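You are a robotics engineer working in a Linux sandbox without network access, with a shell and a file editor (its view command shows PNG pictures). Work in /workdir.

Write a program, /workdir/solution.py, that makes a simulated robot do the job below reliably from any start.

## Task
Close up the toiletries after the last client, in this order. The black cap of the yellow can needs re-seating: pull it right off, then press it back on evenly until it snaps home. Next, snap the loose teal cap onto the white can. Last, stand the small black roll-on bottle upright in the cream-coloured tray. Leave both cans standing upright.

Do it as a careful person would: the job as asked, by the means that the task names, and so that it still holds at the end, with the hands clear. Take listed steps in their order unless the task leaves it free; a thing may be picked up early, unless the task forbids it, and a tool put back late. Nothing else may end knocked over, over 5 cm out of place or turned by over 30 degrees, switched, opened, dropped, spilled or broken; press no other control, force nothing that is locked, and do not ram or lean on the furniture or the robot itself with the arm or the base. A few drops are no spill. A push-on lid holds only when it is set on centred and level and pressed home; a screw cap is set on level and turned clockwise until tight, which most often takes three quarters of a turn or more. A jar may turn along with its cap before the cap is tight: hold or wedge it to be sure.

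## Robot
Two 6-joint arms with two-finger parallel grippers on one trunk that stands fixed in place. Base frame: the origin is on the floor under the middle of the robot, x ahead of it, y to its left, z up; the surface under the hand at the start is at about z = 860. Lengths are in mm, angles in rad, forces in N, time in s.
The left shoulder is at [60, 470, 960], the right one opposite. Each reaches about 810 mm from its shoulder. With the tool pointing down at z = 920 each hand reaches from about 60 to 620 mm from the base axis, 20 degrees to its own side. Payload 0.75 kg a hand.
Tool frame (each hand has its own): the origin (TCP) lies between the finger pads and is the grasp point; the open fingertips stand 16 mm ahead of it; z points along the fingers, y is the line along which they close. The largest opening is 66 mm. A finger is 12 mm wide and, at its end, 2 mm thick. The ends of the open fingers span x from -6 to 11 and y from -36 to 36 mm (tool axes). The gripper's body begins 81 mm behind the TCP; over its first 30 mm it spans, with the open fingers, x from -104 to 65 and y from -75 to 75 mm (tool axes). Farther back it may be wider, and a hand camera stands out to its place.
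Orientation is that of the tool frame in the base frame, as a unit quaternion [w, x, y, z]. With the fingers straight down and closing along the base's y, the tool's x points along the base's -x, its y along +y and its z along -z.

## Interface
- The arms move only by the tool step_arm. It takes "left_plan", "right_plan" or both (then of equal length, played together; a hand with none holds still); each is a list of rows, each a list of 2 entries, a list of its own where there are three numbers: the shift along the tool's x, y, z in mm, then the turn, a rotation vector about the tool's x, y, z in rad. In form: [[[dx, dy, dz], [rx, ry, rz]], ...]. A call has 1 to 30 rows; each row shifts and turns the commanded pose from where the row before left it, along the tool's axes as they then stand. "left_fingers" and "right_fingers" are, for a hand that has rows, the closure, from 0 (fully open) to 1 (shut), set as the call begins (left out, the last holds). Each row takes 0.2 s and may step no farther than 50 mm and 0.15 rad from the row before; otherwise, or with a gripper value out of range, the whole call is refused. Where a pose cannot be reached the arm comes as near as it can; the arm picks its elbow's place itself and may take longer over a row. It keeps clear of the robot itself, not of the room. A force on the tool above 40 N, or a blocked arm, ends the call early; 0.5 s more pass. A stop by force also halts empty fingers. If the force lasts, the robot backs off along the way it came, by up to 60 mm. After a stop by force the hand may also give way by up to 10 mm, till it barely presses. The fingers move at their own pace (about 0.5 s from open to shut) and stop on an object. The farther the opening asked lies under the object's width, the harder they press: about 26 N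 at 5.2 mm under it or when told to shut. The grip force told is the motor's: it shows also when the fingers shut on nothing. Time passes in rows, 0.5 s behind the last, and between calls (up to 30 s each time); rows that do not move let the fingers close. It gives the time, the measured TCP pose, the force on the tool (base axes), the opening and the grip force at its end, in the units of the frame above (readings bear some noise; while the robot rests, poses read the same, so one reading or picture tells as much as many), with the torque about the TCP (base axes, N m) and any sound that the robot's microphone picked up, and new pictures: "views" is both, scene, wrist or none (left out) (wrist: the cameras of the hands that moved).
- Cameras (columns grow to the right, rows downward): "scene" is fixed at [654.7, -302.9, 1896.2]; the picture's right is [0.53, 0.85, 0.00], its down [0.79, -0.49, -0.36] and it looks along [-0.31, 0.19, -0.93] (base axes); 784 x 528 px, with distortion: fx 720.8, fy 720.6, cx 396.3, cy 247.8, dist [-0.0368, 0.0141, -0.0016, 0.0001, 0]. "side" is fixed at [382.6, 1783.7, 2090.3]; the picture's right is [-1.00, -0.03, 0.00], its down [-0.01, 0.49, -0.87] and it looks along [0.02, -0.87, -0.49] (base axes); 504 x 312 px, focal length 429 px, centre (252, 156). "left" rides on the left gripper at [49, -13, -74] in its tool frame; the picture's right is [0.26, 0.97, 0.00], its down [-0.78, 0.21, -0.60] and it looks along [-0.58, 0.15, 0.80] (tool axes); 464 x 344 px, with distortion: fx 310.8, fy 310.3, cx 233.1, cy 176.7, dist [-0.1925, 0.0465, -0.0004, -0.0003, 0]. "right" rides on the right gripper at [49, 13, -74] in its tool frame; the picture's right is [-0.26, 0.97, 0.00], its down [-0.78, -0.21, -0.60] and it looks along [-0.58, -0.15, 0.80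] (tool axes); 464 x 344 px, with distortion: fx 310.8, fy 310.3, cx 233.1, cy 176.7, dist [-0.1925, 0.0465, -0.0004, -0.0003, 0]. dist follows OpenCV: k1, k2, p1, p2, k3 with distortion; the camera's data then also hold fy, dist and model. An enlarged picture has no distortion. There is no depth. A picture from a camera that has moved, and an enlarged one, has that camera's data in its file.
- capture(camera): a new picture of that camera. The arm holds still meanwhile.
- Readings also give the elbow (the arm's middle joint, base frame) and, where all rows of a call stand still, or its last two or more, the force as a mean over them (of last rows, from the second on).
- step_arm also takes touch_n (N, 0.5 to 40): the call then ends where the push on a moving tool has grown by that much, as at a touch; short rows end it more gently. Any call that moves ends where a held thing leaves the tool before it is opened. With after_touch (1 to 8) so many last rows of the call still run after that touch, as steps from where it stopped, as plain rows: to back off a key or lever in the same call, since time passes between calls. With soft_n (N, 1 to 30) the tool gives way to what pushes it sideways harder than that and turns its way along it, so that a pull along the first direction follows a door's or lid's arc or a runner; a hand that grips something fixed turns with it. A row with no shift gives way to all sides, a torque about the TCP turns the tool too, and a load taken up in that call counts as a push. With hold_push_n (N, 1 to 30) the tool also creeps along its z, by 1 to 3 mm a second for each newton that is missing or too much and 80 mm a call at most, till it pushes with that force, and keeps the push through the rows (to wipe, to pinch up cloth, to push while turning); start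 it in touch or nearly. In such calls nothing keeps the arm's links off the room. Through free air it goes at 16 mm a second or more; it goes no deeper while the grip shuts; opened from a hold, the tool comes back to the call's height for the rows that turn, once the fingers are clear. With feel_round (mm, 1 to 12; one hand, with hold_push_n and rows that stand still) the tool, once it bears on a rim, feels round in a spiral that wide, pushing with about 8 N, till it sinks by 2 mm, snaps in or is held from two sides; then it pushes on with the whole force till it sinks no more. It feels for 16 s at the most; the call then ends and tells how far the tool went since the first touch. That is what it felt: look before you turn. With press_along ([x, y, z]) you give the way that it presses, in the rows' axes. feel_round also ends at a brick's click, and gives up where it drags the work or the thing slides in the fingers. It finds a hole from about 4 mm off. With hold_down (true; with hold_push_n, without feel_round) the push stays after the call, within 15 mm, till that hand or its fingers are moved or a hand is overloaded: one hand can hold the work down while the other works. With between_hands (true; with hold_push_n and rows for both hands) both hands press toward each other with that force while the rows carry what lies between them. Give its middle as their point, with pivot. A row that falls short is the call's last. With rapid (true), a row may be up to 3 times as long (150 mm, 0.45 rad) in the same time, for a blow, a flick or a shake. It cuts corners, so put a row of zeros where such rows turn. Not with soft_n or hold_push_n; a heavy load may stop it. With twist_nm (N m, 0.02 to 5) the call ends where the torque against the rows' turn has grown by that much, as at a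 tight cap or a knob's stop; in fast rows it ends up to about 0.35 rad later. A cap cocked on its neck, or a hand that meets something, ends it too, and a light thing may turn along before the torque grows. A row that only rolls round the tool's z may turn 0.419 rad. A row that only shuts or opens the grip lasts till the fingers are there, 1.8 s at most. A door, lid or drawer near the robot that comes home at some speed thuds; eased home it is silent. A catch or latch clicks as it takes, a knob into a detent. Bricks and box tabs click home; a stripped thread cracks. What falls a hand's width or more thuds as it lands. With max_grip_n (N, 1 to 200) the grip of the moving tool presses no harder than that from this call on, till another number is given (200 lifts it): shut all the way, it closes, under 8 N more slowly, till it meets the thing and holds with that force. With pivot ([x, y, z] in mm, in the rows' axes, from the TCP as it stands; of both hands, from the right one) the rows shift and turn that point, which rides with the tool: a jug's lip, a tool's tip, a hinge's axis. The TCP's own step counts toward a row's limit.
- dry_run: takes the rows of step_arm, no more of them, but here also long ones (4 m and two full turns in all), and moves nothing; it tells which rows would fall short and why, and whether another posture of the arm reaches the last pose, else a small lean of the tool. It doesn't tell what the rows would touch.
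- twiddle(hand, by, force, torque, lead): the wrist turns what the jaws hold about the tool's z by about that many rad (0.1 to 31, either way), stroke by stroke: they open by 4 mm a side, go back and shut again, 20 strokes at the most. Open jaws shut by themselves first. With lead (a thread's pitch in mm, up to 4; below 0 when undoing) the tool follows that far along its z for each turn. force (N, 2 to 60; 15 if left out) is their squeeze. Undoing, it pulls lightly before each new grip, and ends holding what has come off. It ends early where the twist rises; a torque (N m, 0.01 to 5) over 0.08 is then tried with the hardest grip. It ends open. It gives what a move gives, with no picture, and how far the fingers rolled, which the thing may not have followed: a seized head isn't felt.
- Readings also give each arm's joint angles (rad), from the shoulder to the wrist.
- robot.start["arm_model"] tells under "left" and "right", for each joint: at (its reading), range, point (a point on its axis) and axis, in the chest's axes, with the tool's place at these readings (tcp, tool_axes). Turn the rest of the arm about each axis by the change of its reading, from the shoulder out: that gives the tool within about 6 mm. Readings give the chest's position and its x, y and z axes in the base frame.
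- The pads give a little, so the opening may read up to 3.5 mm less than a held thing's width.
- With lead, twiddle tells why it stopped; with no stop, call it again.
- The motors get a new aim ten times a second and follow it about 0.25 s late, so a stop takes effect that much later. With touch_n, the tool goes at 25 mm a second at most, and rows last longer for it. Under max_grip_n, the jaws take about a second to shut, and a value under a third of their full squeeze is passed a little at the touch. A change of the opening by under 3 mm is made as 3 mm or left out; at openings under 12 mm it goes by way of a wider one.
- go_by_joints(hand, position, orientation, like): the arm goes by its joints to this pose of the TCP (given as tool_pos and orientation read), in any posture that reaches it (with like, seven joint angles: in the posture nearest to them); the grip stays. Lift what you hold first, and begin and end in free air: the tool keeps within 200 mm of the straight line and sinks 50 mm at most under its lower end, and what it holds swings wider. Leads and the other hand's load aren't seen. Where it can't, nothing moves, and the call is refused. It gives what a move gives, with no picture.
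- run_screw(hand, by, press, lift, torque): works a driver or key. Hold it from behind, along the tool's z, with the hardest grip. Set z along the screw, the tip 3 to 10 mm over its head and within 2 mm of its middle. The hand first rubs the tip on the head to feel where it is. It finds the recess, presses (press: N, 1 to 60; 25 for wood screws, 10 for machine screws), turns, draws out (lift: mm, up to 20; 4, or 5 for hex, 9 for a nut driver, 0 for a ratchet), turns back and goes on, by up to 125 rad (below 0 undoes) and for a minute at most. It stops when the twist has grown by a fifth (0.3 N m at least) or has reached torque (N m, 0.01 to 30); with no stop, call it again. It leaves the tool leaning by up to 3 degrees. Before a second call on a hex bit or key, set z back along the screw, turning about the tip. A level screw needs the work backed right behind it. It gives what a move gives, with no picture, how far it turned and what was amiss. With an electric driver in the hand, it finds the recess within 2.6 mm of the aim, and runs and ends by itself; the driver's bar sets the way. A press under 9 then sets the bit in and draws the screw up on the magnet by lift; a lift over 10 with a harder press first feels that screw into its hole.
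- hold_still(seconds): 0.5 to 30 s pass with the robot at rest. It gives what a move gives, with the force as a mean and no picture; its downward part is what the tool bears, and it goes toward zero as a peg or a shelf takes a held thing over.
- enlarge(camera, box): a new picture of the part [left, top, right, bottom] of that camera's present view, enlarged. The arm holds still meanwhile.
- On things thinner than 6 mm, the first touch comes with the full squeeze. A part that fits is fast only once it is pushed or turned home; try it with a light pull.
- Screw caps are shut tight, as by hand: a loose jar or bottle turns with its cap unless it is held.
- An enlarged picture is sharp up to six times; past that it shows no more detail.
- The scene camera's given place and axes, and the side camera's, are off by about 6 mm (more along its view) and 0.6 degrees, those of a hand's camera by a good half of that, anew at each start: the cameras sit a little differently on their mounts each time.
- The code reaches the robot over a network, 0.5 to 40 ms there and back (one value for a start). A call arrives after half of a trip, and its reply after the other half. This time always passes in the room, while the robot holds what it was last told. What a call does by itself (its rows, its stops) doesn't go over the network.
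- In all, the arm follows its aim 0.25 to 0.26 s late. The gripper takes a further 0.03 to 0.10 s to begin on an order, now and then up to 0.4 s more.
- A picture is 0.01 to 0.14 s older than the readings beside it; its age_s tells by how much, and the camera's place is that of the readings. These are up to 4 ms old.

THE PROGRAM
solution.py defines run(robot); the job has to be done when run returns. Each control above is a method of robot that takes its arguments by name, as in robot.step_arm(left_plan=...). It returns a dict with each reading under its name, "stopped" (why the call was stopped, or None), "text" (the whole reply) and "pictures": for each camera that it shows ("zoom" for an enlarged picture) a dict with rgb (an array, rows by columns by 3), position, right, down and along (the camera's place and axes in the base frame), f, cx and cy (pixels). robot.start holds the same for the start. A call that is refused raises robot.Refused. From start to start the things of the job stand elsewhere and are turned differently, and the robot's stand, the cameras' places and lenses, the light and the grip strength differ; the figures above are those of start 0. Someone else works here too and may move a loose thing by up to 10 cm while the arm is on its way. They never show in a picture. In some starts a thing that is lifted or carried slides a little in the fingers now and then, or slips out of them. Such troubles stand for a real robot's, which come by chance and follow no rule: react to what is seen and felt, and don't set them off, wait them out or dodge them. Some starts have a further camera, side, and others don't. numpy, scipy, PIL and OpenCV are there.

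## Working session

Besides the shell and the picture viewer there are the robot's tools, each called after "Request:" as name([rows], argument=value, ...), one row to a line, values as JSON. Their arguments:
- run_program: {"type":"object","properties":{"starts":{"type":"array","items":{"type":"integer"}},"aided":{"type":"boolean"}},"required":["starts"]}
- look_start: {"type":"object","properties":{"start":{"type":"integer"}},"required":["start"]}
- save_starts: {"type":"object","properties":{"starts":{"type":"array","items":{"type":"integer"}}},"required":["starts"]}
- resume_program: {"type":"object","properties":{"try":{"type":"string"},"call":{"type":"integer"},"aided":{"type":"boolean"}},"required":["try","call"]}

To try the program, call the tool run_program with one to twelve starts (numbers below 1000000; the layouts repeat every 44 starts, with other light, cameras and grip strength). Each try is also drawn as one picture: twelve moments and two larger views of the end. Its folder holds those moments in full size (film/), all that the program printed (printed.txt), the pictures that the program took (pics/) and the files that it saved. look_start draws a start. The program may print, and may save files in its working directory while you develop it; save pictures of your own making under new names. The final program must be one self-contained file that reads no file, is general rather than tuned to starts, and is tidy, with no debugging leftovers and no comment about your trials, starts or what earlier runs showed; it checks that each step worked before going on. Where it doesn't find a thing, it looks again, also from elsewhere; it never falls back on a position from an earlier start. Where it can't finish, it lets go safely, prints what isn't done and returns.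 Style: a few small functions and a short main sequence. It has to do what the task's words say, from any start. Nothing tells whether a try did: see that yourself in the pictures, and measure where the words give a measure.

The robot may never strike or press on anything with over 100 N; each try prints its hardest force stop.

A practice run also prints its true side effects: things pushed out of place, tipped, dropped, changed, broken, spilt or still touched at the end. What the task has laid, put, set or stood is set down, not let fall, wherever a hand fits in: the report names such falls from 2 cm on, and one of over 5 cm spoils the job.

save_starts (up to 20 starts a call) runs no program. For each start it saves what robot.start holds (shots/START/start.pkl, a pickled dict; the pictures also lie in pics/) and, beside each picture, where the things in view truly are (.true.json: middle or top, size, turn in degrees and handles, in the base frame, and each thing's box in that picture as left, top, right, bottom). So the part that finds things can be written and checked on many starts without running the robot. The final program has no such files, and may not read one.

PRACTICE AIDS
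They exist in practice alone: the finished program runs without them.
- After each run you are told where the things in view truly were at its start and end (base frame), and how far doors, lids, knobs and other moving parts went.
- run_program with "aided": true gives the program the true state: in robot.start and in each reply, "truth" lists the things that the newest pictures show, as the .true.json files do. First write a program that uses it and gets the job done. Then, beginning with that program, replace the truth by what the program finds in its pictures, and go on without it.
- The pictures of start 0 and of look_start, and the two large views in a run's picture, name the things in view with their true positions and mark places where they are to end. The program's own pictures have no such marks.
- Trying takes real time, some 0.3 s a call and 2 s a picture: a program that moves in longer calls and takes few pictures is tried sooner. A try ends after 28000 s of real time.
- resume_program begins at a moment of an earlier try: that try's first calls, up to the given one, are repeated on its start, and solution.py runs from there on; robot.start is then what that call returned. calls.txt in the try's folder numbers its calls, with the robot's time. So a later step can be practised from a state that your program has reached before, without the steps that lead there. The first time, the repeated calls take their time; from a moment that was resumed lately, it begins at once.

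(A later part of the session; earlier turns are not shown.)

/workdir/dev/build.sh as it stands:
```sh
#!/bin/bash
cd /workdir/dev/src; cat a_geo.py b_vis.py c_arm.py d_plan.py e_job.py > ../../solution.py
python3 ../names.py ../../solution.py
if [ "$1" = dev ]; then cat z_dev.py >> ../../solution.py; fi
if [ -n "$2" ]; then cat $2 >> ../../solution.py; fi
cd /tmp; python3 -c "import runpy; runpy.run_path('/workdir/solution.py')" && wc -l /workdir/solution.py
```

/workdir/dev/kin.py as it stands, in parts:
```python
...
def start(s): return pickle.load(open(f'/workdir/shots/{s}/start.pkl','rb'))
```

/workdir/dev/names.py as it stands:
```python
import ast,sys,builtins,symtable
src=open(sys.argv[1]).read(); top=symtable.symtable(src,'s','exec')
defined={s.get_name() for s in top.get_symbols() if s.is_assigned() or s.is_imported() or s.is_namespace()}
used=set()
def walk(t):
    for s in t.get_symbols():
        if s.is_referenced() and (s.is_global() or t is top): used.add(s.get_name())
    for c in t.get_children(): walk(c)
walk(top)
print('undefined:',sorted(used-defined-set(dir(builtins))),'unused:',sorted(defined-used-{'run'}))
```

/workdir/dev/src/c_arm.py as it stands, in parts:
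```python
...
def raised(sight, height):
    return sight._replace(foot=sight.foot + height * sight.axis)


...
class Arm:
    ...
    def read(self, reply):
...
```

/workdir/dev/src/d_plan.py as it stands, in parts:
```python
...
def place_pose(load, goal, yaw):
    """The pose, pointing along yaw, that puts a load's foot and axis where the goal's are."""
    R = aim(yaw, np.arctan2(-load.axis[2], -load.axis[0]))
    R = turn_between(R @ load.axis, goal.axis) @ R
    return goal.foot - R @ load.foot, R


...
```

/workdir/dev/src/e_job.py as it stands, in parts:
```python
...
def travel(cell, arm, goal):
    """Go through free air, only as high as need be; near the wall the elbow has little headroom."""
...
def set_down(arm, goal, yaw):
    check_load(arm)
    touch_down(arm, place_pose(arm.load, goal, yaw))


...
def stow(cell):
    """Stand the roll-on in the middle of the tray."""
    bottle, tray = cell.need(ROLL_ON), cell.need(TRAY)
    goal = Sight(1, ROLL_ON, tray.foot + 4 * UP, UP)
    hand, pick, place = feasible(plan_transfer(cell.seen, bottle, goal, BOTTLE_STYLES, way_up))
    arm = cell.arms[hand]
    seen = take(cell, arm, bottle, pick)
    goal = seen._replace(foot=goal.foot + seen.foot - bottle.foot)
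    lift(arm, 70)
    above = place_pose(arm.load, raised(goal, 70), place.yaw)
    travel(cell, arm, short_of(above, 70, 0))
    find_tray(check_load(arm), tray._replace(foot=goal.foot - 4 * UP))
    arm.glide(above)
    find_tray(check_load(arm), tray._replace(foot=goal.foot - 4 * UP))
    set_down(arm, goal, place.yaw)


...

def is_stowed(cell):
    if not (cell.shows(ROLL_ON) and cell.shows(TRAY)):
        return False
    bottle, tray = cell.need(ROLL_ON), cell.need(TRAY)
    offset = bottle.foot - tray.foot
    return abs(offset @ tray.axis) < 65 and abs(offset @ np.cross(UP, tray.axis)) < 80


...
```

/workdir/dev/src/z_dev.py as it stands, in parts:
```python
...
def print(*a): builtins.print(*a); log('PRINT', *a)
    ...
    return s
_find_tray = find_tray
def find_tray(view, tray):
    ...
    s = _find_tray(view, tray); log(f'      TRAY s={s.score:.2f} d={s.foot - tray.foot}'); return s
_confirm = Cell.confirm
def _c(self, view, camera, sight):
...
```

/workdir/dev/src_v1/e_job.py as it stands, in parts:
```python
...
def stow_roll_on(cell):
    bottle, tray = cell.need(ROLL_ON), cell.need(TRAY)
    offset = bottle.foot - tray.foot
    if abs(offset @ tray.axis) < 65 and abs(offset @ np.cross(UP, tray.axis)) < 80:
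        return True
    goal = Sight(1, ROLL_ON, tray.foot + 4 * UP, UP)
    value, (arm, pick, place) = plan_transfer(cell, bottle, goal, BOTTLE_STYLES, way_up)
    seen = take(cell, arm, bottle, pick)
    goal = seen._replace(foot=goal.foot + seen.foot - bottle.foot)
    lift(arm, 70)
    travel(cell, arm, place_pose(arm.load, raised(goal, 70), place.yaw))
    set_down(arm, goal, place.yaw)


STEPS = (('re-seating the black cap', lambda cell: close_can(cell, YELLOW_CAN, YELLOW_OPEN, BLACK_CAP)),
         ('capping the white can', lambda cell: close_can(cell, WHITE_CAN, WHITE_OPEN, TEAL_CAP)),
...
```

View /tmp/m.png

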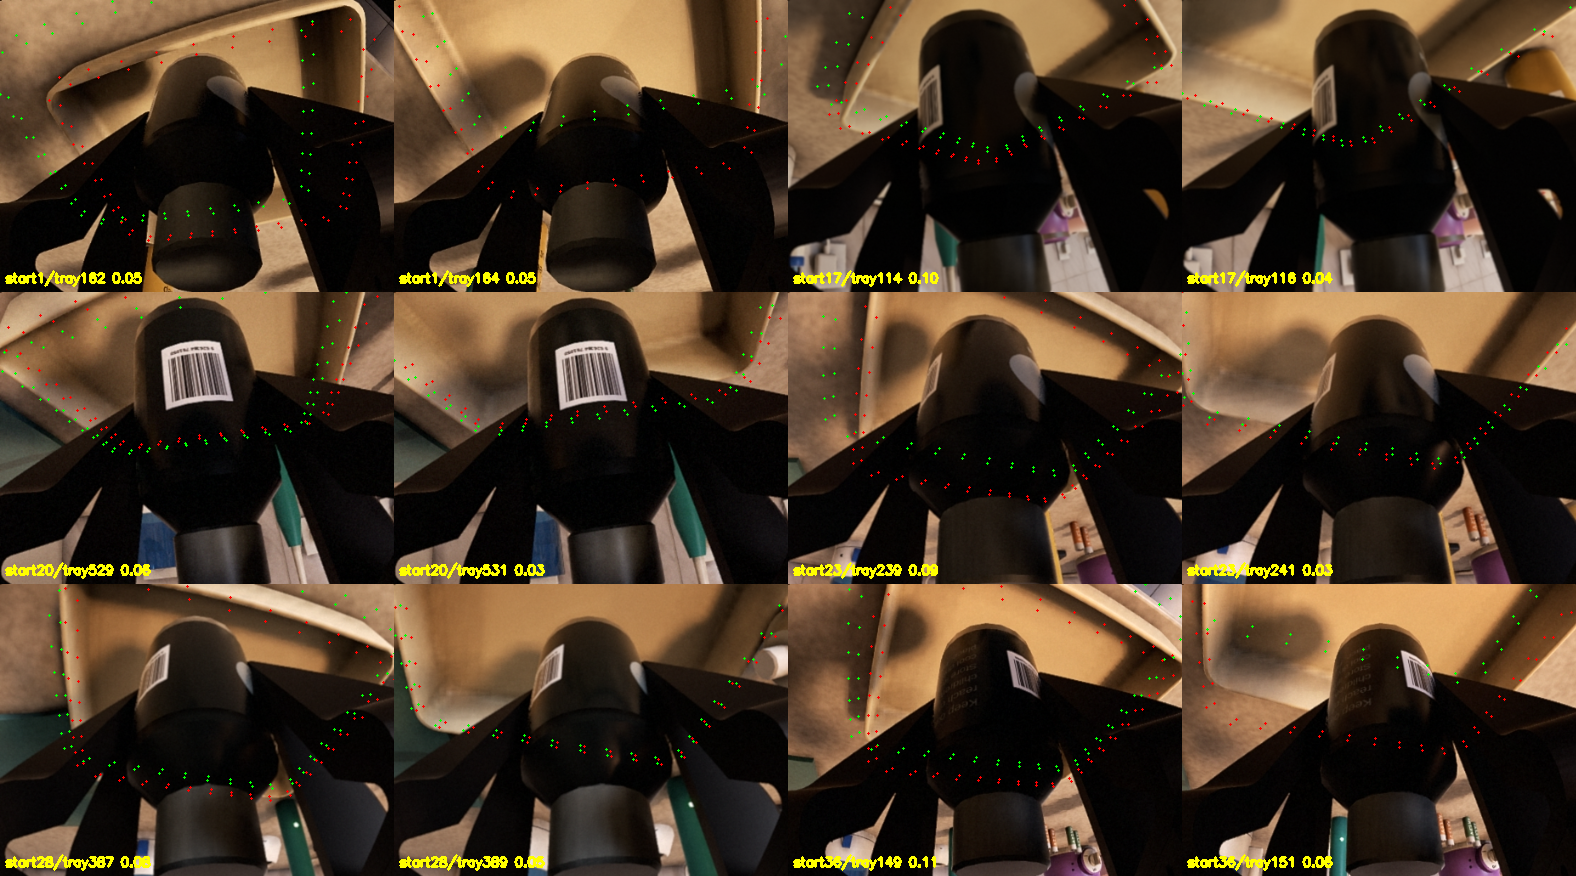

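```bash
cd /workdir/dev/src; python3 - <<'E'
def sub(s,a,b,n=1):
    assert s.count(a)>=1,(a,s.count(a)); return s.replace(a,b)
def cut(s,a,b,new):
    i=s.index(a); j=s.index(b,i); return s[:i]+new+s[j:]
s=open('e_job.py').read()
s=cut(s,'    above = place_pose(arm.load, raised(goal, 70)','def is_stowed','''    travel(cell, arm, place_pose(arm.load, raised(goal, 70), place.yaw))
    set_down(arm, goal, place.yaw)


''')
open('e_job.py','w').write(s)
s=open('z_dev.py').read()
s=cut(s,'_find_tray =','_confirm =','')
open('z_dev.py','w').write(s)
E
cd /workdir; dev/build.sh dev; cat > dev/sum.py <<'E'
import sys,glob,re
for f in sorted(glob.glob(f'/workdir/runs/{sys.argv[1]}_*/out.txt'),key=lambda f:int(re.search(r'start(\d+)',f)[1])):
    L=open(f).read().split('\n'); s=int(re.search(r'start(\d+)',f)[1]); n=0; o=[]; k=0; fmax=0
    for l in L:
        m=re.match(r'\s*(\d+) ',l)
        if m:
            n=int(m[1])
            for F in re.findall(r'F=\[(.*?)\]',l): fmax=max(fmax,sum(float(x)**2 for x in F.split())**.5)
            if 'seat.press' in l: k+=1
            if 'heard: snap' in l: o.append(f'snap@{k}'); k=0
            elif 'press.relax' in l and k: o.append(f'NOSNAP@{n}'); k=0
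            for w in ('thud','left the tool','stopped in','short by','REFUSED'):
                if w in l: o.append(f'{w}@{n}')
        if l.startswith('PRINT Set'): o.append(f'[{n}:{l[15:50]}]')
        if 'CONFIRM' in l and 'False' in l: o.append('unconf')
        m=re.search(r'SEE d(\d+) (\w+).* s=([\d.]+) .* d=\[(.*?)\]',l)
        if m and float(m[3])<0.48: o.append(f'low:d{m[1]}{m[2][0]}{m[3]}')
    print(s,f'L{s%44}',f'F{fmax:.0f}',*o)
E
```

```text
undefined: [] unused: []
1193 /workdir/solution.py
```

Request:
run_program(starts=[64,67,72,86,85,45,58,65,66,68,69,70], aided=true)

```text
start 64: the program ran to its end; ended at 292 s after 182 calls; force stops 0; side effects: none; picture: runs/024_start64/film.png
truly, at the start (base frame, mm): mousse can middle [663.0, 47.0, 950.0], turned -26.0 degrees; dry shampoo can middle [650.0, 158.0, 950.0], turned -116.0 degrees; roll on bottle middle [409.0, -408.0, 904.0], turned 127.0 degrees; sorting tray top [639.0, -191.0, 864.0], turned -173.0 degrees; bath sponge middle [500.0, -450.0, 876.0]; dry shampoo cap middle [490.0, 230.0, 884.0], turned -90.0 degrees; mousse cap middle [663.0, 47.0, 1035.0], turned -26.0 degrees
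truly, at the end (base frame, mm): mousse can middle [663.0, 44.0, 950.0], turned -25.0 degrees; dry shampoo can middle [653.0, 158.0, 950.0], turned -115.0 degrees; roll on bottle middle [645.0, -191.0, 908.0], turned 143.0 degrees; sorting tray top [639.0, -191.0, 864.0], turned -173.0 degrees
truly, parts that move: wax warmer dial turns from 0 (shut) to 240 (open) degrees: 0 at the start, 0 to 0 on the way, 0 at the end; battery drawer slides from 0 (shut) to 400 (open) mm: 0 at the start, 0 to 0 on the way, 0 at the end; battery charger switch turns from 0 (shut) to 20 (open) degrees: 0 at the start, 0 to 0 on the way, 0 at the end; charger contact spring slides from 0 (shut) to 5 (open) mm: -0 at the start, -0 to -0 on the way, -0 at the end; lipstick drawer slides from 0 (shut) to 400 (open) mm: 0 at the start, 0 to 0 on the way, 0 at the end; water flosser switch turns from 0 (shut) to 20 (open) degrees: -0 at the start, -0 to -0 on the way, -0 at the end
All done

start 67: the program ran to its end; ended at 209 s after 147 calls; force stops 0; side effects: none; picture: runs/024_start67/film.png
truly, at the start (base frame, mm): mousse can middle [611.0, -146.0, 950.0], turned -171.0 degrees; dry shampoo can middle [476.0, 54.0, 950.0], turned 43.0 degrees; roll on bottle middle [392.0, -383.0, 904.0], turned -97.0 degrees; sorting tray top [435.0, -231.0, 864.0], turned -6.0 degrees; sorting tray middle [435.0, -231.0, 882.0], turned -6.0 degrees; dry shampoo cap middle [440.0, 180.0, 884.0], turned -90.0 degrees; mousse cap middle [611.0, -146.0, 1035.0], turned -171.0 degrees; bath sponge middle [450.0, -500.0, 876.0]
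truly, at the end (base frame, mm): mousse can middle [613.0, -146.0, 950.0], turned -171.0 degrees; dry shampoo can middle [477.0, 54.0, 950.0], turned 44.0 degrees; roll on bottle middle [440.0, -232.0, 908.0], turned -140.0 degrees; sorting tray top [435.0, -231.0, 864.0], turned -6.0 degrees; dry shampoo cap middle [477.0, 54.0, 1035.0], turned -74.0 degrees
truly, parts that move: battery charger switch turns from 0 (shut) to 20 (open) degrees: 0 at the start, 0 to 0 on the way, 0 at the end; water flosser switch turns from 0 (shut) to 20 (open) degrees: -0 at the start, -0 to -0 on the way, -0 at the end; wax warmer dial turns from 0 (shut) to 240 (open) degrees: 0 at the start, 0 to 0 on the way, 0 at the end; charger contact spring slides from 0 (shut) to 5 (open) mm: -0 at the start, -0 to -0 on the way, -0 at the end
All done

start 72: the program ran to its end; ended at 110 s after 72 calls; force stops 0; side effects: none; picture: runs/024_start72/film.png
truly, at the start (base frame, mm): mousse can middle [537.0, -92.0, 950.0], turned 163.0 degrees; dry shampoo can middle [451.0, -29.0, 950.0], turned 68.0 degrees; roll on bottle middle [301.0, -357.0, 904.0], turned -172.0 degrees; sorting tray top [508.0, -268.0, 864.0], turned 163.0 degrees; dry shampoo cap middle [390.0, 180.0, 884.0], turned -90.0 degrees; mousse cap middle [537.0, -92.0, 1035.0], turned 163.0 degrees; sorting tray middle [508.0, -268.0, 882.0], turned 163.0 degrees; bath sponge middle [400.0, -500.0, 876.0]; wax tin middle [620.0, 200.0, 895.0], turned -90.0 degrees; rechargeable battery middle [630.0, 38.0, 885.0], turned -90.0 degrees; rechargeable battery middle [630.0, -26.0, 885.0], turned -90.0 degrees
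truly, at the end (base frame, mm): mousse can middle [390.0, -122.0, 950.0], turned 170.0 degrees; dry shampoo can middle [451.0, -29.0, 950.0], turned 68.0 degrees; roll on bottle middle [301.0, -357.0, 904.0], turned -172.0 degrees; sorting tray top [508.0, -268.0, 864.0], turned 163.0 degrees; mousse cap middle [390.0, -122.0, 1035.0], turned 171.0 degrees
truly, parts that move: battery charger switch turns from 0 (shut) to 20 (open) degrees: 0 at the start, 0 to 0 on the way, 0 at the end; water flosser switch turns from 0 (shut) to 20 (open) degrees: -0 at the start, -0 to -0 on the way, -0 at the end; charger contact spring slides from 0 (shut) to 5 (open) mm: -0 at the start, -0 to -0 on the way, -0 at the end
Setback: a pose was out of reach
Setback: a pose was out of reach
Setback: a pose was out of reach
Setback: a pose was out of reach
Not done: re-seating the black cap, putting the yellow can back, capping the white can, standing the roll-on in the tray

start 86: the program ran to its end; ended at 211 s after 149 calls; force stops 0; side effects: none; picture: runs/024_start86/film.png
truly, at the start (base frame, mm): mousse can middle [538.0, -118.0, 950.0], turned -84.0 degrees; dry shampoo can middle [471.0, 26.0, 950.0], turned -132.0 degrees; roll on bottle middle [397.0, -397.0, 904.0], turned -67.0 degrees; sorting tray top [364.0, -165.0, 864.0], turned -82.0 degrees; mousse cap middle [538.0, -118.0, 1035.0], turned -84.0 degrees; sorting tray middle [364.0, -165.0, 882.0], turned -82.0 degrees; dry shampoo cap middle [440.0, 180.0, 884.0], turned -90.0 degrees; bath sponge middle [450.0, -500.0, 876.0]
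truly, at the end (base frame, mm): mousse can middle [537.0, -119.0, 950.0], turned -83.0 degrees; dry shampoo can middle [467.0, 26.0, 950.0], turned -132.0 degrees; roll on bottle middle [366.0, -168.0, 908.0], turned -14.0 degrees; sorting tray top [364.0, -165.0, 864.0], turned -82.0 degrees; sorting tray middle [364.0, -165.0, 882.0], turned -82.0 degrees; dry shampoo cap middle [467.0, 26.0, 1035.0], turned -75.0 degrees
truly, parts that move: battery charger switch turns from 0 (shut) to 20 (open) degrees: 0 at the start, 0 to 0 on the way, 0 at the end; lipstick drawer slides from 0 (shut) to 400 (open) mm: 0 at the start, 0 to 0 on the way, 0 at the end; water flosser switch turns from 0 (shut) to 20 (open) degrees: -0 at the start, -0 to -0 on the way, -0 at the end; charger contact spring slides from 0 (shut) to 5 (open) mm: -0 at the start, -0 to -0 on the way, -0 at the end; wax warmer dial turns from 0 (shut) to 240 (open) degrees: 0 at the start, 0 to 0 on the way, 0 at the end; battery drawer slides from 0 (shut) to 400 (open) mm: 0 at the start, 0 to 0 on the way, 0 at the end
All done

start 85: the program ran to its end; ended at 138 s after 117 calls; force stops 0; side effects: none; picture: runs/024_start85/film.png
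truly, at the start (base frame, mm): mousse can middle [561.0, -43.0, 950.0], turned -122.0 degrees; dry shampoo can middle [430.0, 65.0, 950.0], turned 68.0 degrees; roll on bottle middle [390.0, -353.0, 904.0], turned -171.0 degrees; sorting tray top [309.0, -169.0, 864.0], turned 95.0 degrees; bath sponge middle [400.0, -450.0, 876.0]; dry shampoo cap middle [390.0, 230.0, 884.0], turned -90.0 degrees; sorting tray middle [309.0, -169.0, 882.0], turned 95.0 degrees; mousse cap middle [561.0, -43.0, 1035.0], turned -122.0 degrees; glass cloth middle [652.0, -482.0, 863.0], its own corners [[534.0, -376.0, 863.0], [544.0, -593.0, 863.0], [763.0, -584.0, 863.0], [754.0, -367.0, 863.0]], 100% lying open; rechargeable battery middle [630.0, 88.0, 885.0], turned -90.0 degrees
truly, at the end (base frame, mm): mousse can middle [563.0, -42.0, 950.0], turned -121.0 degrees; dry shampoo can middle [428.0, 65.0, 950.0], turned 69.0 degrees; roll on bottle middle [308.0, -167.0, 908.0], turned -130.0 degrees; sorting tray top [309.0, -169.0, 864.0], turned 95.0 degrees; sorting tray middle [309.0, -169.0, 882.0], turned 95.0 degrees; dry shampoo cap middle [428.0, 65.0, 1035.0], turned -81.0 degrees
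truly, parts that move: wax warmer dial turns from 0 (shut) to 240 (open) degrees: 0 at the start, 0 to 0 on the way, 0 at the end; battery charger switch turns from 0 (shut) to 20 (open) degrees: 0 at the start, 0 to 0 on the way, 0 at the end; charger contact spring slides from 0 (shut) to 5 (open) mm: -0 at the start, -0 to -0 on the way, -0 at the end; water flosser switch turns from 0 (shut) to 20 (open) degrees: -0 at the start, -0 to -0 on the way, -0 at the end
All done

start 45: the program ran to its end; ended at 139 s after 116 calls; force stops 0; side effects: none; picture: runs/024_start45/film.png
truly, at the start (base frame, mm): mousse can middle [563.0, -109.0, 950.0], turned 6.0 degrees; dry shampoo can middle [412.0, 149.0, 950.0], turned -72.0 degrees; roll on bottle middle [361.0, -334.0, 904.0], turned -107.0 degrees; sorting tray top [346.0, -145.0, 864.0], turned 47.0 degrees; bath sponge middle [400.0, -450.0, 876.0]; dry shampoo cap middle [390.0, 230.0, 884.0], turned -90.0 degrees; sorting tray middle [346.0, -145.0, 882.0], turned 47.0 degrees; mousse cap middle [563.0, -109.0, 1035.0], turned 6.0 degrees; glass cloth middle [652.0, -482.0, 863.0], its own corners [[534.0, -376.0, 863.0], [544.0, -593.0, 863.0], [763.0, -584.0, 863.0], [754.0, -367.0, 863.0]], 100% lying open; rechargeable battery middle [630.0, 88.0, 885.0], turned -90.0 degrees
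truly, at the end (base frame, mm): mousse can middle [563.0, -109.0, 950.0], turned 5.0 degrees; dry shampoo can middle [412.0, 149.0, 950.0], turned -72.0 degrees; roll on bottle middle [348.0, -147.0, 908.0], turned -103.0 degrees; sorting tray top [346.0, -145.0, 864.0], turned 47.0 degrees; dry shampoo cap middle [412.0, 149.0, 1035.0], turned -69.0 degrees; sorting tray middle [346.0, -145.0, 882.0], turned 47.0 degrees
truly, parts that move: battery charger switch turns from 0 (shut) to 20 (open) degrees: 0 at the start, 0 to 0 on the way, 0 at the end; wax warmer dial turns from 0 (shut) to 240 (open) degrees: 0 at the start, 0 to 0 on the way, 0 at the end; water flosser switch turns from 0 (shut) to 20 (open) degrees: -0 at the start, -0 to -0 on the way, -0 at the end; charger contact spring slides from 0 (shut) to 5 (open) mm: -0 at the start, -0 to -0 on the way, -0 at the end
All done

start 58: the program ran to its end; ended at 143 s after 119 calls; force stops 0; side effects: none; picture: runs/024_start58/film.png
truly, at the start (base frame, mm): mousse can middle [460.0, -140.0, 950.0], turned 36.0 degrees; dry shampoo can middle [473.0, 3.0, 950.0], turned -63.0 degrees; roll on bottle middle [336.0, -559.0, 904.0], turned 21.0 degrees; sorting tray top [406.0, -310.0, 864.0], turned -177.0 degrees; mousse cap middle [460.0, -140.0, 1035.0], turned 36.0 degrees; sorting tray middle [406.0, -310.0, 882.0], turned -177.0 degrees; bath sponge middle [450.0, -550.0, 876.0]
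truly, at the end (base frame, mm): mousse can middle [460.0, -141.0, 950.0], turned 36.0 degrees; dry shampoo can middle [471.0, 2.0, 950.0], turned -62.0 degrees; roll on bottle middle [406.0, -294.0, 908.0], turned 69.0 degrees; sorting tray top [406.0, -310.0, 864.0], turned -177.0 degrees; mousse cap middle [460.0, -141.0, 1035.0], turned 35.0 degrees
truly, parts that move: battery charger switch turns from 0 (shut) to 20 (open) degrees: 0 at the start, 0 to 0 on the way, 0 at the end; wax warmer dial turns from 0 (shut) to 240 (open) degrees: 0 at the start, 0 to 0 on the way, 0 at the end; charger contact spring slides from 0 (shut) to 5 (open) mm: -0 at the start, -0 to -0 on the way, -0 at the end; lipstick drawer slides from 0 (shut) to 400 (open) mm: 0 at the start, 0 to 0 on the way, 0 at the end; water flosser switch turns from 0 (shut) to 20 (open) degrees: -0 at the start, -0 to -0 on the way, -0 at the end
All done

start 65: the program ran to its end; ended at 210 s after 152 calls; force stops 0; side effects: none; picture: runs/024_start65/film.png
truly, at the start (base frame, mm): mousse can middle [583.0, -116.0, 950.0], turned -88.0 degrees; dry shampoo can middle [509.0, -16.0, 950.0], turned 98.0 degrees; roll on bottle middle [376.0, -480.0, 904.0], turned -65.0 degrees; sorting tray top [400.0, -288.0, 864.0], turned 103.0 degrees; sorting tray middle [400.0, -288.0, 882.0], turned 103.0 degrees; dry shampoo cap middle [440.0, 130.0, 884.0], turned -90.0 degrees; mousse cap middle [583.0, -116.0, 1035.0], turned -88.0 degrees; bath sponge middle [450.0, -550.0, 876.0]
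truly, at the end (base frame, mm): mousse can middle [585.0, -118.0, 950.0], turned -91.0 degrees; dry shampoo can middle [506.0, -17.0, 950.0], turned 98.0 degrees; roll on bottle middle [403.0, -288.0, 908.0], turned -46.0 degrees; sorting tray top [400.0, -288.0, 864.0], turned 103.0 degrees
truly, parts that move: battery charger switch turns from 0 (shut) to 20 (open) degrees: 0 at the start, 0 to 0 on the way, 0 at the end; charger contact spring slides from 0 (shut) to 5 (open) mm: -0 at the start, -0 to -0 on the way, -0 at the end; wax warmer dial turns from 0 (shut) to 240 (open) degrees: 0 at the start, 0 to 0 on the way, 0 at the end; water flosser switch turns from 0 (shut) to 20 (open) degrees: -0 at the start, -0 to -0 on the way, -0 at the end
All done

start 66: the program ran to its end; ended at 141 s after 118 calls; force stops 0; side effects: none; picture: runs/024_start66/film.png
truly, at the start (base frame, mm): mousse can middle [510.0, -119.0, 950.0], turned -101.0 degrees; dry shampoo can middle [578.0, 163.0, 950.0], turned 92.0 degrees; roll on bottle middle [466.0, -409.0, 904.0], turned 95.0 degrees; sorting tray top [484.0, -282.0, 864.0], turned -90.0 degrees; mousse cap middle [510.0, -119.0, 1035.0], turned -101.0 degrees; dry shampoo cap middle [490.0, 180.0, 884.0], turned -90.0 degrees; sorting tray middle [484.0, -282.0, 882.0], turned -90.0 degrees
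truly, at the end (base frame, mm): mousse can middle [510.0, -120.0, 950.0], turned -102.0 degrees; dry shampoo can middle [577.0, 162.0, 950.0], turned 92.0 degrees; roll on bottle middle [486.0, -281.0, 908.0], turned 41.0 degrees; sorting tray top [484.0, -282.0, 864.0], turned -90.0 degrees
truly, parts that move: battery charger switch turns from 0 (shut) to 20 (open) degrees: 0 at the start, 0 to 0 on the way, 0 at the end; wax warmer dial turns from 0 (shut) to 240 (open) degrees: 0 at the start, 0 to 0 on the way, 0 at the end; lipstick drawer slides from 0 (shut) to 400 (open) mm: 0 at the start, 0 to 0 on the way, 0 at the end; battery drawer slides from 0 (shut) to 400 (open) mm: 0 at the start, 0 to 0 on the way, 0 at the end; water flosser switch turns from 0 (shut) to 20 (open) degrees: -0 at the start, -0 to -0 on the way, -0 at the end
All done

start 68: the program ran to its end; ended at 343 s after 328 calls; force stops 0; side effects: roll on tipped; roll on was dropped, not set down; roll on bottle was let fall 10 cm into its place; picture: runs/024_start68/film.png
truly, at the start (base frame, mm): mousse can middle [460.0, -141.0, 950.0], turned -13.0 degrees; dry shampoo can middle [573.0, 56.0, 950.0], turned 2.0 degrees; roll on bottle middle [316.0, -445.0, 904.0], turned 68.0 degrees; sorting tray top [464.0, -287.0, 864.0], turned -86.0 degrees; mousse cap middle [460.0, -141.0, 1035.0], turned -13.0 degrees; sorting tray middle [464.0, -287.0, 882.0], turned -86.0 degrees; dry shampoo cap middle [440.0, 180.0, 884.0], turned -90.0 degrees; bath sponge middle [450.0, -500.0, 876.0]; teal gel nail stand middle [630.0, 400.0, 873.0], turned -90.0 degrees
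truly, at the end (base frame, mm): mousse can middle [460.0, -142.0, 950.0], turned -13.0 degrees; dry shampoo can middle [573.0, 56.0, 950.0], turned 2.0 degrees; roll on bottle middle [493.0, -316.0, 885.0], turned 148.0 degrees; sorting tray top [464.0, -287.0, 864.0], turned -86.0 degrees; mousse cap middle [460.0, -142.0, 1035.0], turned -13.0 degrees
truly, parts that move: battery charger switch turns from 0 (shut) to 20 (open) degrees: 0 at the start, 0 to 0 on the way, 0 at the end; water flosser switch turns from 0 (shut) to 20 (open) degrees: -0 at the start, -0 to -0 on the way, -0 at the end; wax warmer dial turns from 0 (shut) to 240 (open) degrees: 0 at the start, 0 to 0 on the way, 0 at the end; charger contact spring slides from 0 (shut) to 5 (open) mm: -0 at the start, -0 to -0 on the way, -0 at the end; lipstick drawer slides from 0 (shut) to 400 (open) mm: 0 at the start, 0 to 0 on the way, 0 at the end
Setback: the roll-on slipped in the fingers
Setback: the roll-on is not to be seen
Setback: the roll-on is not to be seen
Setback: the roll-on is not to be seen
Setback: the roll-on is not to be seen
Setback: the roll-on is not to be seen
Setback: the roll-on is not to be seen
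Not done: standing the roll-on in the tray

start 69: the program ran to its end; ended at 143 s after 119 calls; force stops 0; side effects: none; picture: runs/024_start69/film.png
truly, at the start (base frame, mm): mousse can middle [466.0, -132.0, 950.0], turned -49.0 degrees; dry shampoo can middle [492.0, -7.0, 950.0], turned 104.0 degrees; roll on bottle middle [425.0, -398.0, 904.0], turned -121.0 degrees; sorting tray top [460.0, -270.0, 864.0], turned -90.0 degrees; mousse cap middle [466.0, -132.0, 1035.0], turned -49.0 degrees; dry shampoo cap middle [440.0, 180.0, 884.0], turned -90.0 degrees; sorting tray middle [460.0, -270.0, 882.0], turned -90.0 degrees; bath sponge middle [450.0, -500.0, 876.0]
truly, at the end (base frame, mm): mousse can middle [467.0, -133.0, 950.0], turned -50.0 degrees; dry shampoo can middle [492.0, -7.0, 950.0], turned 104.0 degrees; roll on bottle middle [462.0, -274.0, 908.0], turned -135.0 degrees; sorting tray top [460.0, -270.0, 864.0], turned -90.0 degrees; mousse cap middle [467.0, -133.0, 1035.0], turned -49.0 degrees
truly, parts that move: battery charger switch turns from 0 (shut) to 20 (open) degrees: 0 at the start, 0 to 0 on the way, 0 at the end; charger contact spring slides from 0 (shut) to 5 (open) mm: -0 at the start, -0 to -0 on the way, -0 at the end; wax warmer dial turns from 0 (shut) to 240 (open) degrees: 0 at the start, 0 to 0 on the way, 0 at the end; water flosser switch turns from 0 (shut) to 20 (open) degrees: -0 at the start, -0 to -0 on the way, -0 at the end
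All done

start 70: the program ran to its end; ended at 140 s after 116 calls; force stops 0; side effects: none; picture: runs/024_start70/film.png
truly, at the start (base frame, mm): mousse can middle [442.0, 18.0, 950.0], turned -133.0 degrees; dry shampoo can middle [493.0, 185.0, 950.0], turned 135.0 degrees; roll on bottle middle [276.0, -450.0, 904.0], turned 156.0 degrees; sorting tray top [465.0, -193.0, 864.0], turned 66.0 degrees; bath sponge middle [400.0, -450.0, 876.0]; mousse cap middle [442.0, 18.0, 1035.0], turned -133.0 degrees; dry shampoo cap middle [390.0, 230.0, 884.0], turned -90.0 degrees; sorting tray middle [465.0, -193.0, 882.0], turned 66.0 degrees; glass cloth middle [652.0, -482.0, 863.0], its own corners [[534.0, -376.0, 863.0], [544.0, -593.0, 863.0], [763.0, -584.0, 863.0], [754.0, -367.0, 863.0]], 100% lying open; rechargeable battery middle [630.0, 88.0, 885.0], turned -90.0 degrees; rechargeable battery middle [630.0, 24.0, 885.0], turned -90.0 degrees
truly, at the end (base frame, mm): mousse can middle [442.0, 18.0, 950.0], turned -133.0 degrees; dry shampoo can middle [491.0, 184.0, 950.0], turned 135.0 degrees; roll on bottle middle [466.0, -183.0, 908.0], turned -173.0 degrees; sorting tray top [465.0, -193.0, 864.0], turned 66.0 degrees; mousse cap middle [442.0, 18.0, 1035.0], turned -135.0 degrees; dry shampoo cap middle [491.0, 184.0, 1035.0], turned -66.0 degrees
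truly, parts that move: wax warmer dial turns from 0 (shut) to 240 (open) degrees: 0 at the start, 0 to 0 on the way, 0 at the end; battery charger switch turns from 0 (shut) to 20 (open) degrees: 0 at the start, 0 to 0 on the way, 0 at the end; charger contact spring slides from 0 (shut) to 5 (open) mm: -0 at the start, -0 to -0 on the way, -0 at the end; lipstick drawer slides from 0 (shut) to 400 (open) mm: 0 at the start, 0 to 0 on the way, 0 at the end; water flosser switch turns from 0 (shut) to 20 (open) degrees: -0 at the start, -0 to -0 on the way, -0 at the end
All done
```

```bash
cd /workdir; python3 dev/sum.py 024; dev/lg 024_start72 52 75 | cut -c1-330; echo; dev/lg 024_start68 0 400 | grep -B22 -m1 -A8 "PRINT" | cut -c1-260
```

```text
45 L1 F29 REFUSED@5 snap@3 snap@4
58 L14 F27 snap@4 snap@4
64 L20 F35 snap@3 snap@4
65 L21 F29 snap@4 snap@3
66 L22 F29 snap@4 snap@3 low:d30r0.47
67 L23 F28 snap@3 snap@3
68 L24 F34 snap@2 snap@4 left the tool@105 [105:the roll-on slipped in the fingers] unconf unconf unconf unconf unconf unconf unconf unconf unconf unconf unconf unconf unconf unconf unconf unconf unconf unconf unconf unconf unconf unconf unconf unconf unconf unconf unconf unconf unconf unconf unconf unconf unconf unconf unconf unconf unconf unconf [141:the roll-on is not to be seen] unconf unconf unconf unconf unconf unconf unconf unconf unconf unconf unconf unconf unconf unconf unconf unconf unconf unconf unconf unconf unconf unconf unconf unconf unconf unconf unconf unconf unconf unconf unconf unconf unconf unconf unconf unconf unconf unconf [172:the roll-on is not to be seen] unconf unconf unconf unconf unconf unconf unconf unconf unconf unconf unconf unconf unconf unconf unconf unconf unconf unconf unconf unconf unconf unconf unconf unconf unconf unconf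 unconf unconf unconf unconf unconf unconf unconf unconf unconf unconf unconf unconf unconf [203:the roll-on is not to be seen] unconf unconf unconf unconf unconf unconf unconf unconf unconf unconf unconf unconf unconf unconf unconf unconf unconf unconf unconf unconf unconf unconf unconf unconf unconf unconf unconf unconf unconf unconf unconf unconf unconf unconf unconf unconf unconf unconf unconf unconf [234:the roll-on is not to be seen] unconf unconf unconf unconf unconf unconf unconf unconf unconf unconf unconf unconf unconf unconf unconf unconf unconf unconf unconf unconf unconf unconf unconf unconf unconf unconf unconf unconf unconf unconf unconf unconf unconf unconf unconf unconf unconf unconf unconf unconf [265:the roll-on is not to be seen] unconf unconf unconf unconf unconf unconf unconf unconf unconf unconf unconf unconf unconf unconf unconf unconf unconf unconf unconf unconf unconf unconf unconf unconf unconf unconf unconf unconf unconf unconf unconf unconf unconf unconf unconf unconf unconf unconf unconf [296:the roll-on is not to be seen] unconf unconf unconf unconf unconf unconf unconf unconf unconf unconf unconf unconf unconf unconf unconf unconf unconf unconf unconf unconf unconf unconf unconf unconf unconf unconf unconf unconf unconf unconf unconf unconf unconf unconf unconf unconf unconf unconf unconf unconf
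69 L25 F29 snap@5 snap@2
70 L26 F29 snap@3 snap@4
72 L28 F29 snap@3 REFUSED@65 short by@66 [66:a pose was out of reach] REFUSED@67 short by@68 [68:a pose was out of reach] REFUSED@69 short by@70 [70:a pose was out of reach] REFUSED@71 short by@72 [72:a pose was out of reach]
85 L41 F33 snap@3 snap@3
86 L42 F30 snap@3 snap@4
 52 seat.press t=90 r [388.3 -120.1 1034.5] q5=0.57 F=[0 0 7] w=54.6
 53 seat.press t=91 r [388.1 -120.5 1034.4] q5=0.57 F=[8 3 14] w=54.6
 54 seat.press t=92 r [388.4 -120.9 1033.6] q5=0.57 F=[7 5 14] w=54.6 heard: snap
 55 press.relax t=93 r [388.4 -121 1033.6] q5=0.57 F=[-2 -0 -3] w=54.4
 56 release.relax t=94 r [388.4 -121 1033.6] q5=0.57 F=[-2 -1 -3] w=54.4
 57 release.fingers t=95 r [389 -120.5 1034.3] q5=0.57 F=[7 3 2] w=66.0
 58 glide t=97 r [367.3 -167.7 1082.4] q5=0.73 F=[12 9 3] w=66.0 e=[-0.2 1 2.1] r=0.5
 59 jump t=98 r [366.9 -168.5 1149.5] q5=0.92 F=[-2 1 -9] w=66.0 e=[-0.4 -0.8 -0.5]
 60 jump t=100 r [60.9 -184.2 1148.7] q5=1.85 F=[1 -12 -12] w=66.0 e=[0.9 0.8 -1.3]
 61 release.relax t=100 l [385.3 -117.3 962.3] q5=-0.92 F=[1 -8 -3] w=48.3
 62 release.fingers t=102 l [385.5 -117.4 962.9] q5=-0.92 F=[2 -10 -3] w=66.0
 63 glide t=104 l [322.7 -92.7 981.1] q5=-1.02 F=[5 -22 -5] w=66.0 e=[1.4 0.3 4.6] r=0.5
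 64 jump t=105 l [321.9 -92.1 1148.8] q5=-1.06 F=[1 1 -8] w=66.0 e=[-0.8 0.6 -1.2]
 65 REFUSED go_by_joints it found no way there; nothing moved
 66 jump t=108 l [174.4 -168.1 1247.7] q5=-0.09 F=[17 -18 -6] w=63.8 left hand out of reach, approached as far as the arm can: row 11 (row 11: the arm would meet the other arm; short by 18.0 mm and 0.087 rad)
PRINT Setback: a pose was out of reach
 67 REFUSED go_by_joints it found no way there; nothing moved
 68 jump t=108 l [173.7 -168 1247.7] q5=-0.08 F=[16 -17 -5] w=63.8 left hand out of reach, approached as far as the arm can: row 1 (row 1: the arm would meet the other arm; short by 23.0 mm and 0.087 rad)
PRINT Setback: a pose was out of reach
 69 REFUSED go_by_joints it found no way there; nothing moved
 70 jump t=109 l [173.6 -167.8 1247.7] q5=-0.08 F=[16 -17 -5] w=63.9 left hand out of reach, approached as far as the arm can: row 1 (row 1: the arm would meet the other arm; short by 25.0 mm and 0.105 rad)
PRINT Setback: a pose was out of reach
 71 REFUSED go_by_joints it found no way there; nothing moved
 72 jump t=110 l [173.5 -167.7 1247.8] q5=-0.08 F=[16 -17 -6] w=63.9 left hand out of reach, approached as far as the arm can: row 1 (row 1: the arm would meet the other arm; short by 25.0 mm and 0.105 rad)
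PRINT Setback: a pose was out of reach
PRINT Not done: re-seating the black cap, putting the yellow can back, capping the white can, standing the roll-on in the tray
cpu 37

 87 glide t=110 l [528.8 89 1078.1] q5=0.64 F=[17 -14 3] w=65.9 e=[-1.9 -0.1 2.8] r=0.4
 88 jump t=111 l [528.2 87.1 1145.3] q5=0.88 F=[-17 16 -12] w=65.9 e=[-0.6 -1.9 -4.7]
 89 jump t=113 l [60 182.1 1148] q5=1.85 F=[0 -15 8] w=65.9 e=[-0 -2.9 -2]
 SURVEY tray [491 -278] 0.75 | white can* [589 65] 0.66 | yellow can* [480 -132] 0.54 | roll-on [340 -430] 0.48 |
 PLAN plan_transfer (26.6 (right h42/y8/p90 h42/y14/p90))
 91 jump t=119 r [252.4 -441.3 1048.7] q5=1.57 F=[10 3 6] w=65.5 e=[1.4 1.2 -1.3]
 92 jump t=120 r [251.9 -442.1 933.4] q5=1.15 F=[-0 2 7] w=65.5 e=[0.9 0.4 1.4]
 SEE d25 roll-on s=0.68 top=[313.8 -440.4 921.6] d=[-26.3 -10.8 -1.4] tilt=[1.6 -3.7]
 94 glide t=122 r [269.9 -444.5 914.3] q5=1.07 F=[-10 0 -0] w=65.5 e=[1.2 0.9 1.7] r=0.5
 SEE d26 roll-on s=0.61 top=[315.8 -442.7 923.1] d=[2 -2.3 1.6] tilt=[1.4 -3.4]
 96 glide t=124 r [303.7 -443.6 904.3] q5=1.02 F=[-11 0 -0] w=65.5 e=[0.2 -0.5 0.1] r=0.4
 SEE d27 roll-on s=0.55 top=[316.6 -444 928.7] d=[0.8 -1.3 5.5] tilt=[1.4 -3.5]
 98 glide t=125 r [315.4 -443.5 907.7] q5=1.04 F=[-12 -1 -3] w=65.5 e=[-0.7 -0.8 0] r=0.2
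 99 take.fingers t=126 r [316.3 -443.2 907.8] q5=1.04 F=[-10 -1 0] w=39.6
100 glide t=127 r [316.3 -442.8 920.9] q5=1.10 F=[3 -1 -12] w=39.6 e=[0 0.4 -4.9] r=0.8
 TRUE Ro(317,-446,z873,t1)
 SEE d28 roll-on s=0.69 top=[316.9 -443.9 936.3] d=[0 -0.3 -5.4] tilt=[1 -3]
102 glide t=128 r [315.4 -442.9 937.9] q5=1.17 F=[2 0 -12] w=39.6 e=[-0.9 -0.1 -1] r=0.2
 TRUE Ro(315,-447,z890,t1)
 SEE d29 roll-on s=0.70 top=[316 -444 953.4] d=[-0.1 0 0.1] tilt=[1 -3.2]
104 glide t=130 r [316.1 -442.9 983] q5=1.33 F=[3 0 -11] w=39.6 e=[0.7 0 -0.2] r=0.0
105 jump t=132 r [446.1 -334.6 989.5] q5=1.44 F=[17 6 3] w=0.0 stopped (right hand): the held thing left the tool; the commanded pose is now the measured one
PRINT Setback: the roll-on slipped in the fingers
106 release.relax t=132 r [445.7 -335.3 995.7] q5=1.43 F=[14 6 0] w=0.0
107 release.fingers t=134 r [445.7 -335.4 996.5] q5=1.43 F=[6 3 -3] w=65.9
108 glide t=136 r [444.9 -342.8 1079.3] q5=1.65 F=[0 0 -8] w=65.9 e=[-3.7 -2.9 13] r=2.6
109 jump t=137 r [446.2 -342.6 1148.3] q5=1.91 F=[-18 -5 -14] w=65.9 e=[1.3 0.2 -1.7]
110 jump t=139 r [61.1 -182.4 1147.4] q5=1.85 F=[1 14 11] w=65.9 e=[1.1 2.6 -2.6]
 TRUE Ro(493,-316,z863,t90)
 CONFIRM scene roll-on [283.4 181.5 860] 0.21 False
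 CONFIRM scene roll-on [283.2 -323 860] 0.21 False
```

```bash
cd /workdir; ls dev dev/src; wc -l dev/src/*; cat dev/build.sh; cat dev/src/a_geo.py
```

```text
dev:
D.pkl
a1.py
build.sh
cal.py
cal2.py
e1.py
e2.py
e3.py
e4.py
e5.py
fit0.py
fr.py
fr2.py
kin.py
lg
lib.py
lib0.py
lib1.py
mk.sh
mont.py
names.py
src
src_v1
sum.py
t1.py
t10.py
t11.py
t12.py
t13.py
t14.py
t15.py
t16.py
t17.py
t18.py
t19.py
t2.py
t20.py
t3.py
t4.py
t5.py
t6.py
t7.py
t8.py
t9.py
tab.py
vis0.py

dev/src:
a_geo.py
b_vis.py
c_arm.py
d_plan.py
e_job.py
x1.py
x2.py
x3.py
z_dev.py
   46 dev/src/a_geo.py
  243 dev/src/b_vis.py
  226 dev/src/c_arm.py
  209 dev/src/d_plan.py
  384 dev/src/e_job.py
    8 dev/src/x1.py
   17 dev/src/x2.py
   25 dev/src/x3.py
   85 dev/src/z_dev.py
 1243 total
#!/bin/bash
cd /workdir/dev/src; cat a_geo.py b_vis.py c_arm.py d_plan.py e_job.py > ../../solution.py
python3 ../names.py ../../solution.py
if [ "$1" = dev ]; then cat z_dev.py >> ../../solution.py; fi
if [ -n "$2" ]; then cat $2 >> ../../solution.py; fi
cd /tmp; python3 -c "import runpy; runpy.run_path('/workdir/solution.py')" && wc -l /workdir/solution.py
"""Re-seat the yellow can's cap, cap the white can, stand the roll-on bottle in the tray.

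Lengths are in mm. Things are found by matching their outlines and colours: roughly in the
scene camera, then closely in the camera of the hand that is about to touch them.
"""
from collections import Counter, namedtuple
from functools import cache
from itertools import product

import cv2
import numpy as np
from scipy.spatial.transform import Rotation

DEG = np.pi / 180
UP = np.array([0.0, 0.0, 1.0])
LEVEL = np.eye(3)[:2]
WORKTOP = 860


# ---------------------------------------------------------------- geometry

def unit(v):
    return v / np.maximum(np.linalg.norm(v, axis=-1, keepdims=True), 1e-9)


def turn(vector):
    return cv2.Rodrigues(np.array(vector, float))[0]


def turn_vector(R):
    return Rotation.from_matrix(R).as_rotvec()


def turn_between(a, b):
    normal = np.cross(a, b)
    return turn(unit(normal) * np.arctan2(np.linalg.norm(normal), a @ b))


def heading(yaw):
    return np.array([np.cos(yaw), np.sin(yaw), 0.0])


def aim(yaw, pitch):
    """Tool axes for fingers that point along yaw and dip by pitch, with the camera underneath."""
    return turn(UP * yaw) @ turn([0, np.pi / 2 + pitch, 0])
```

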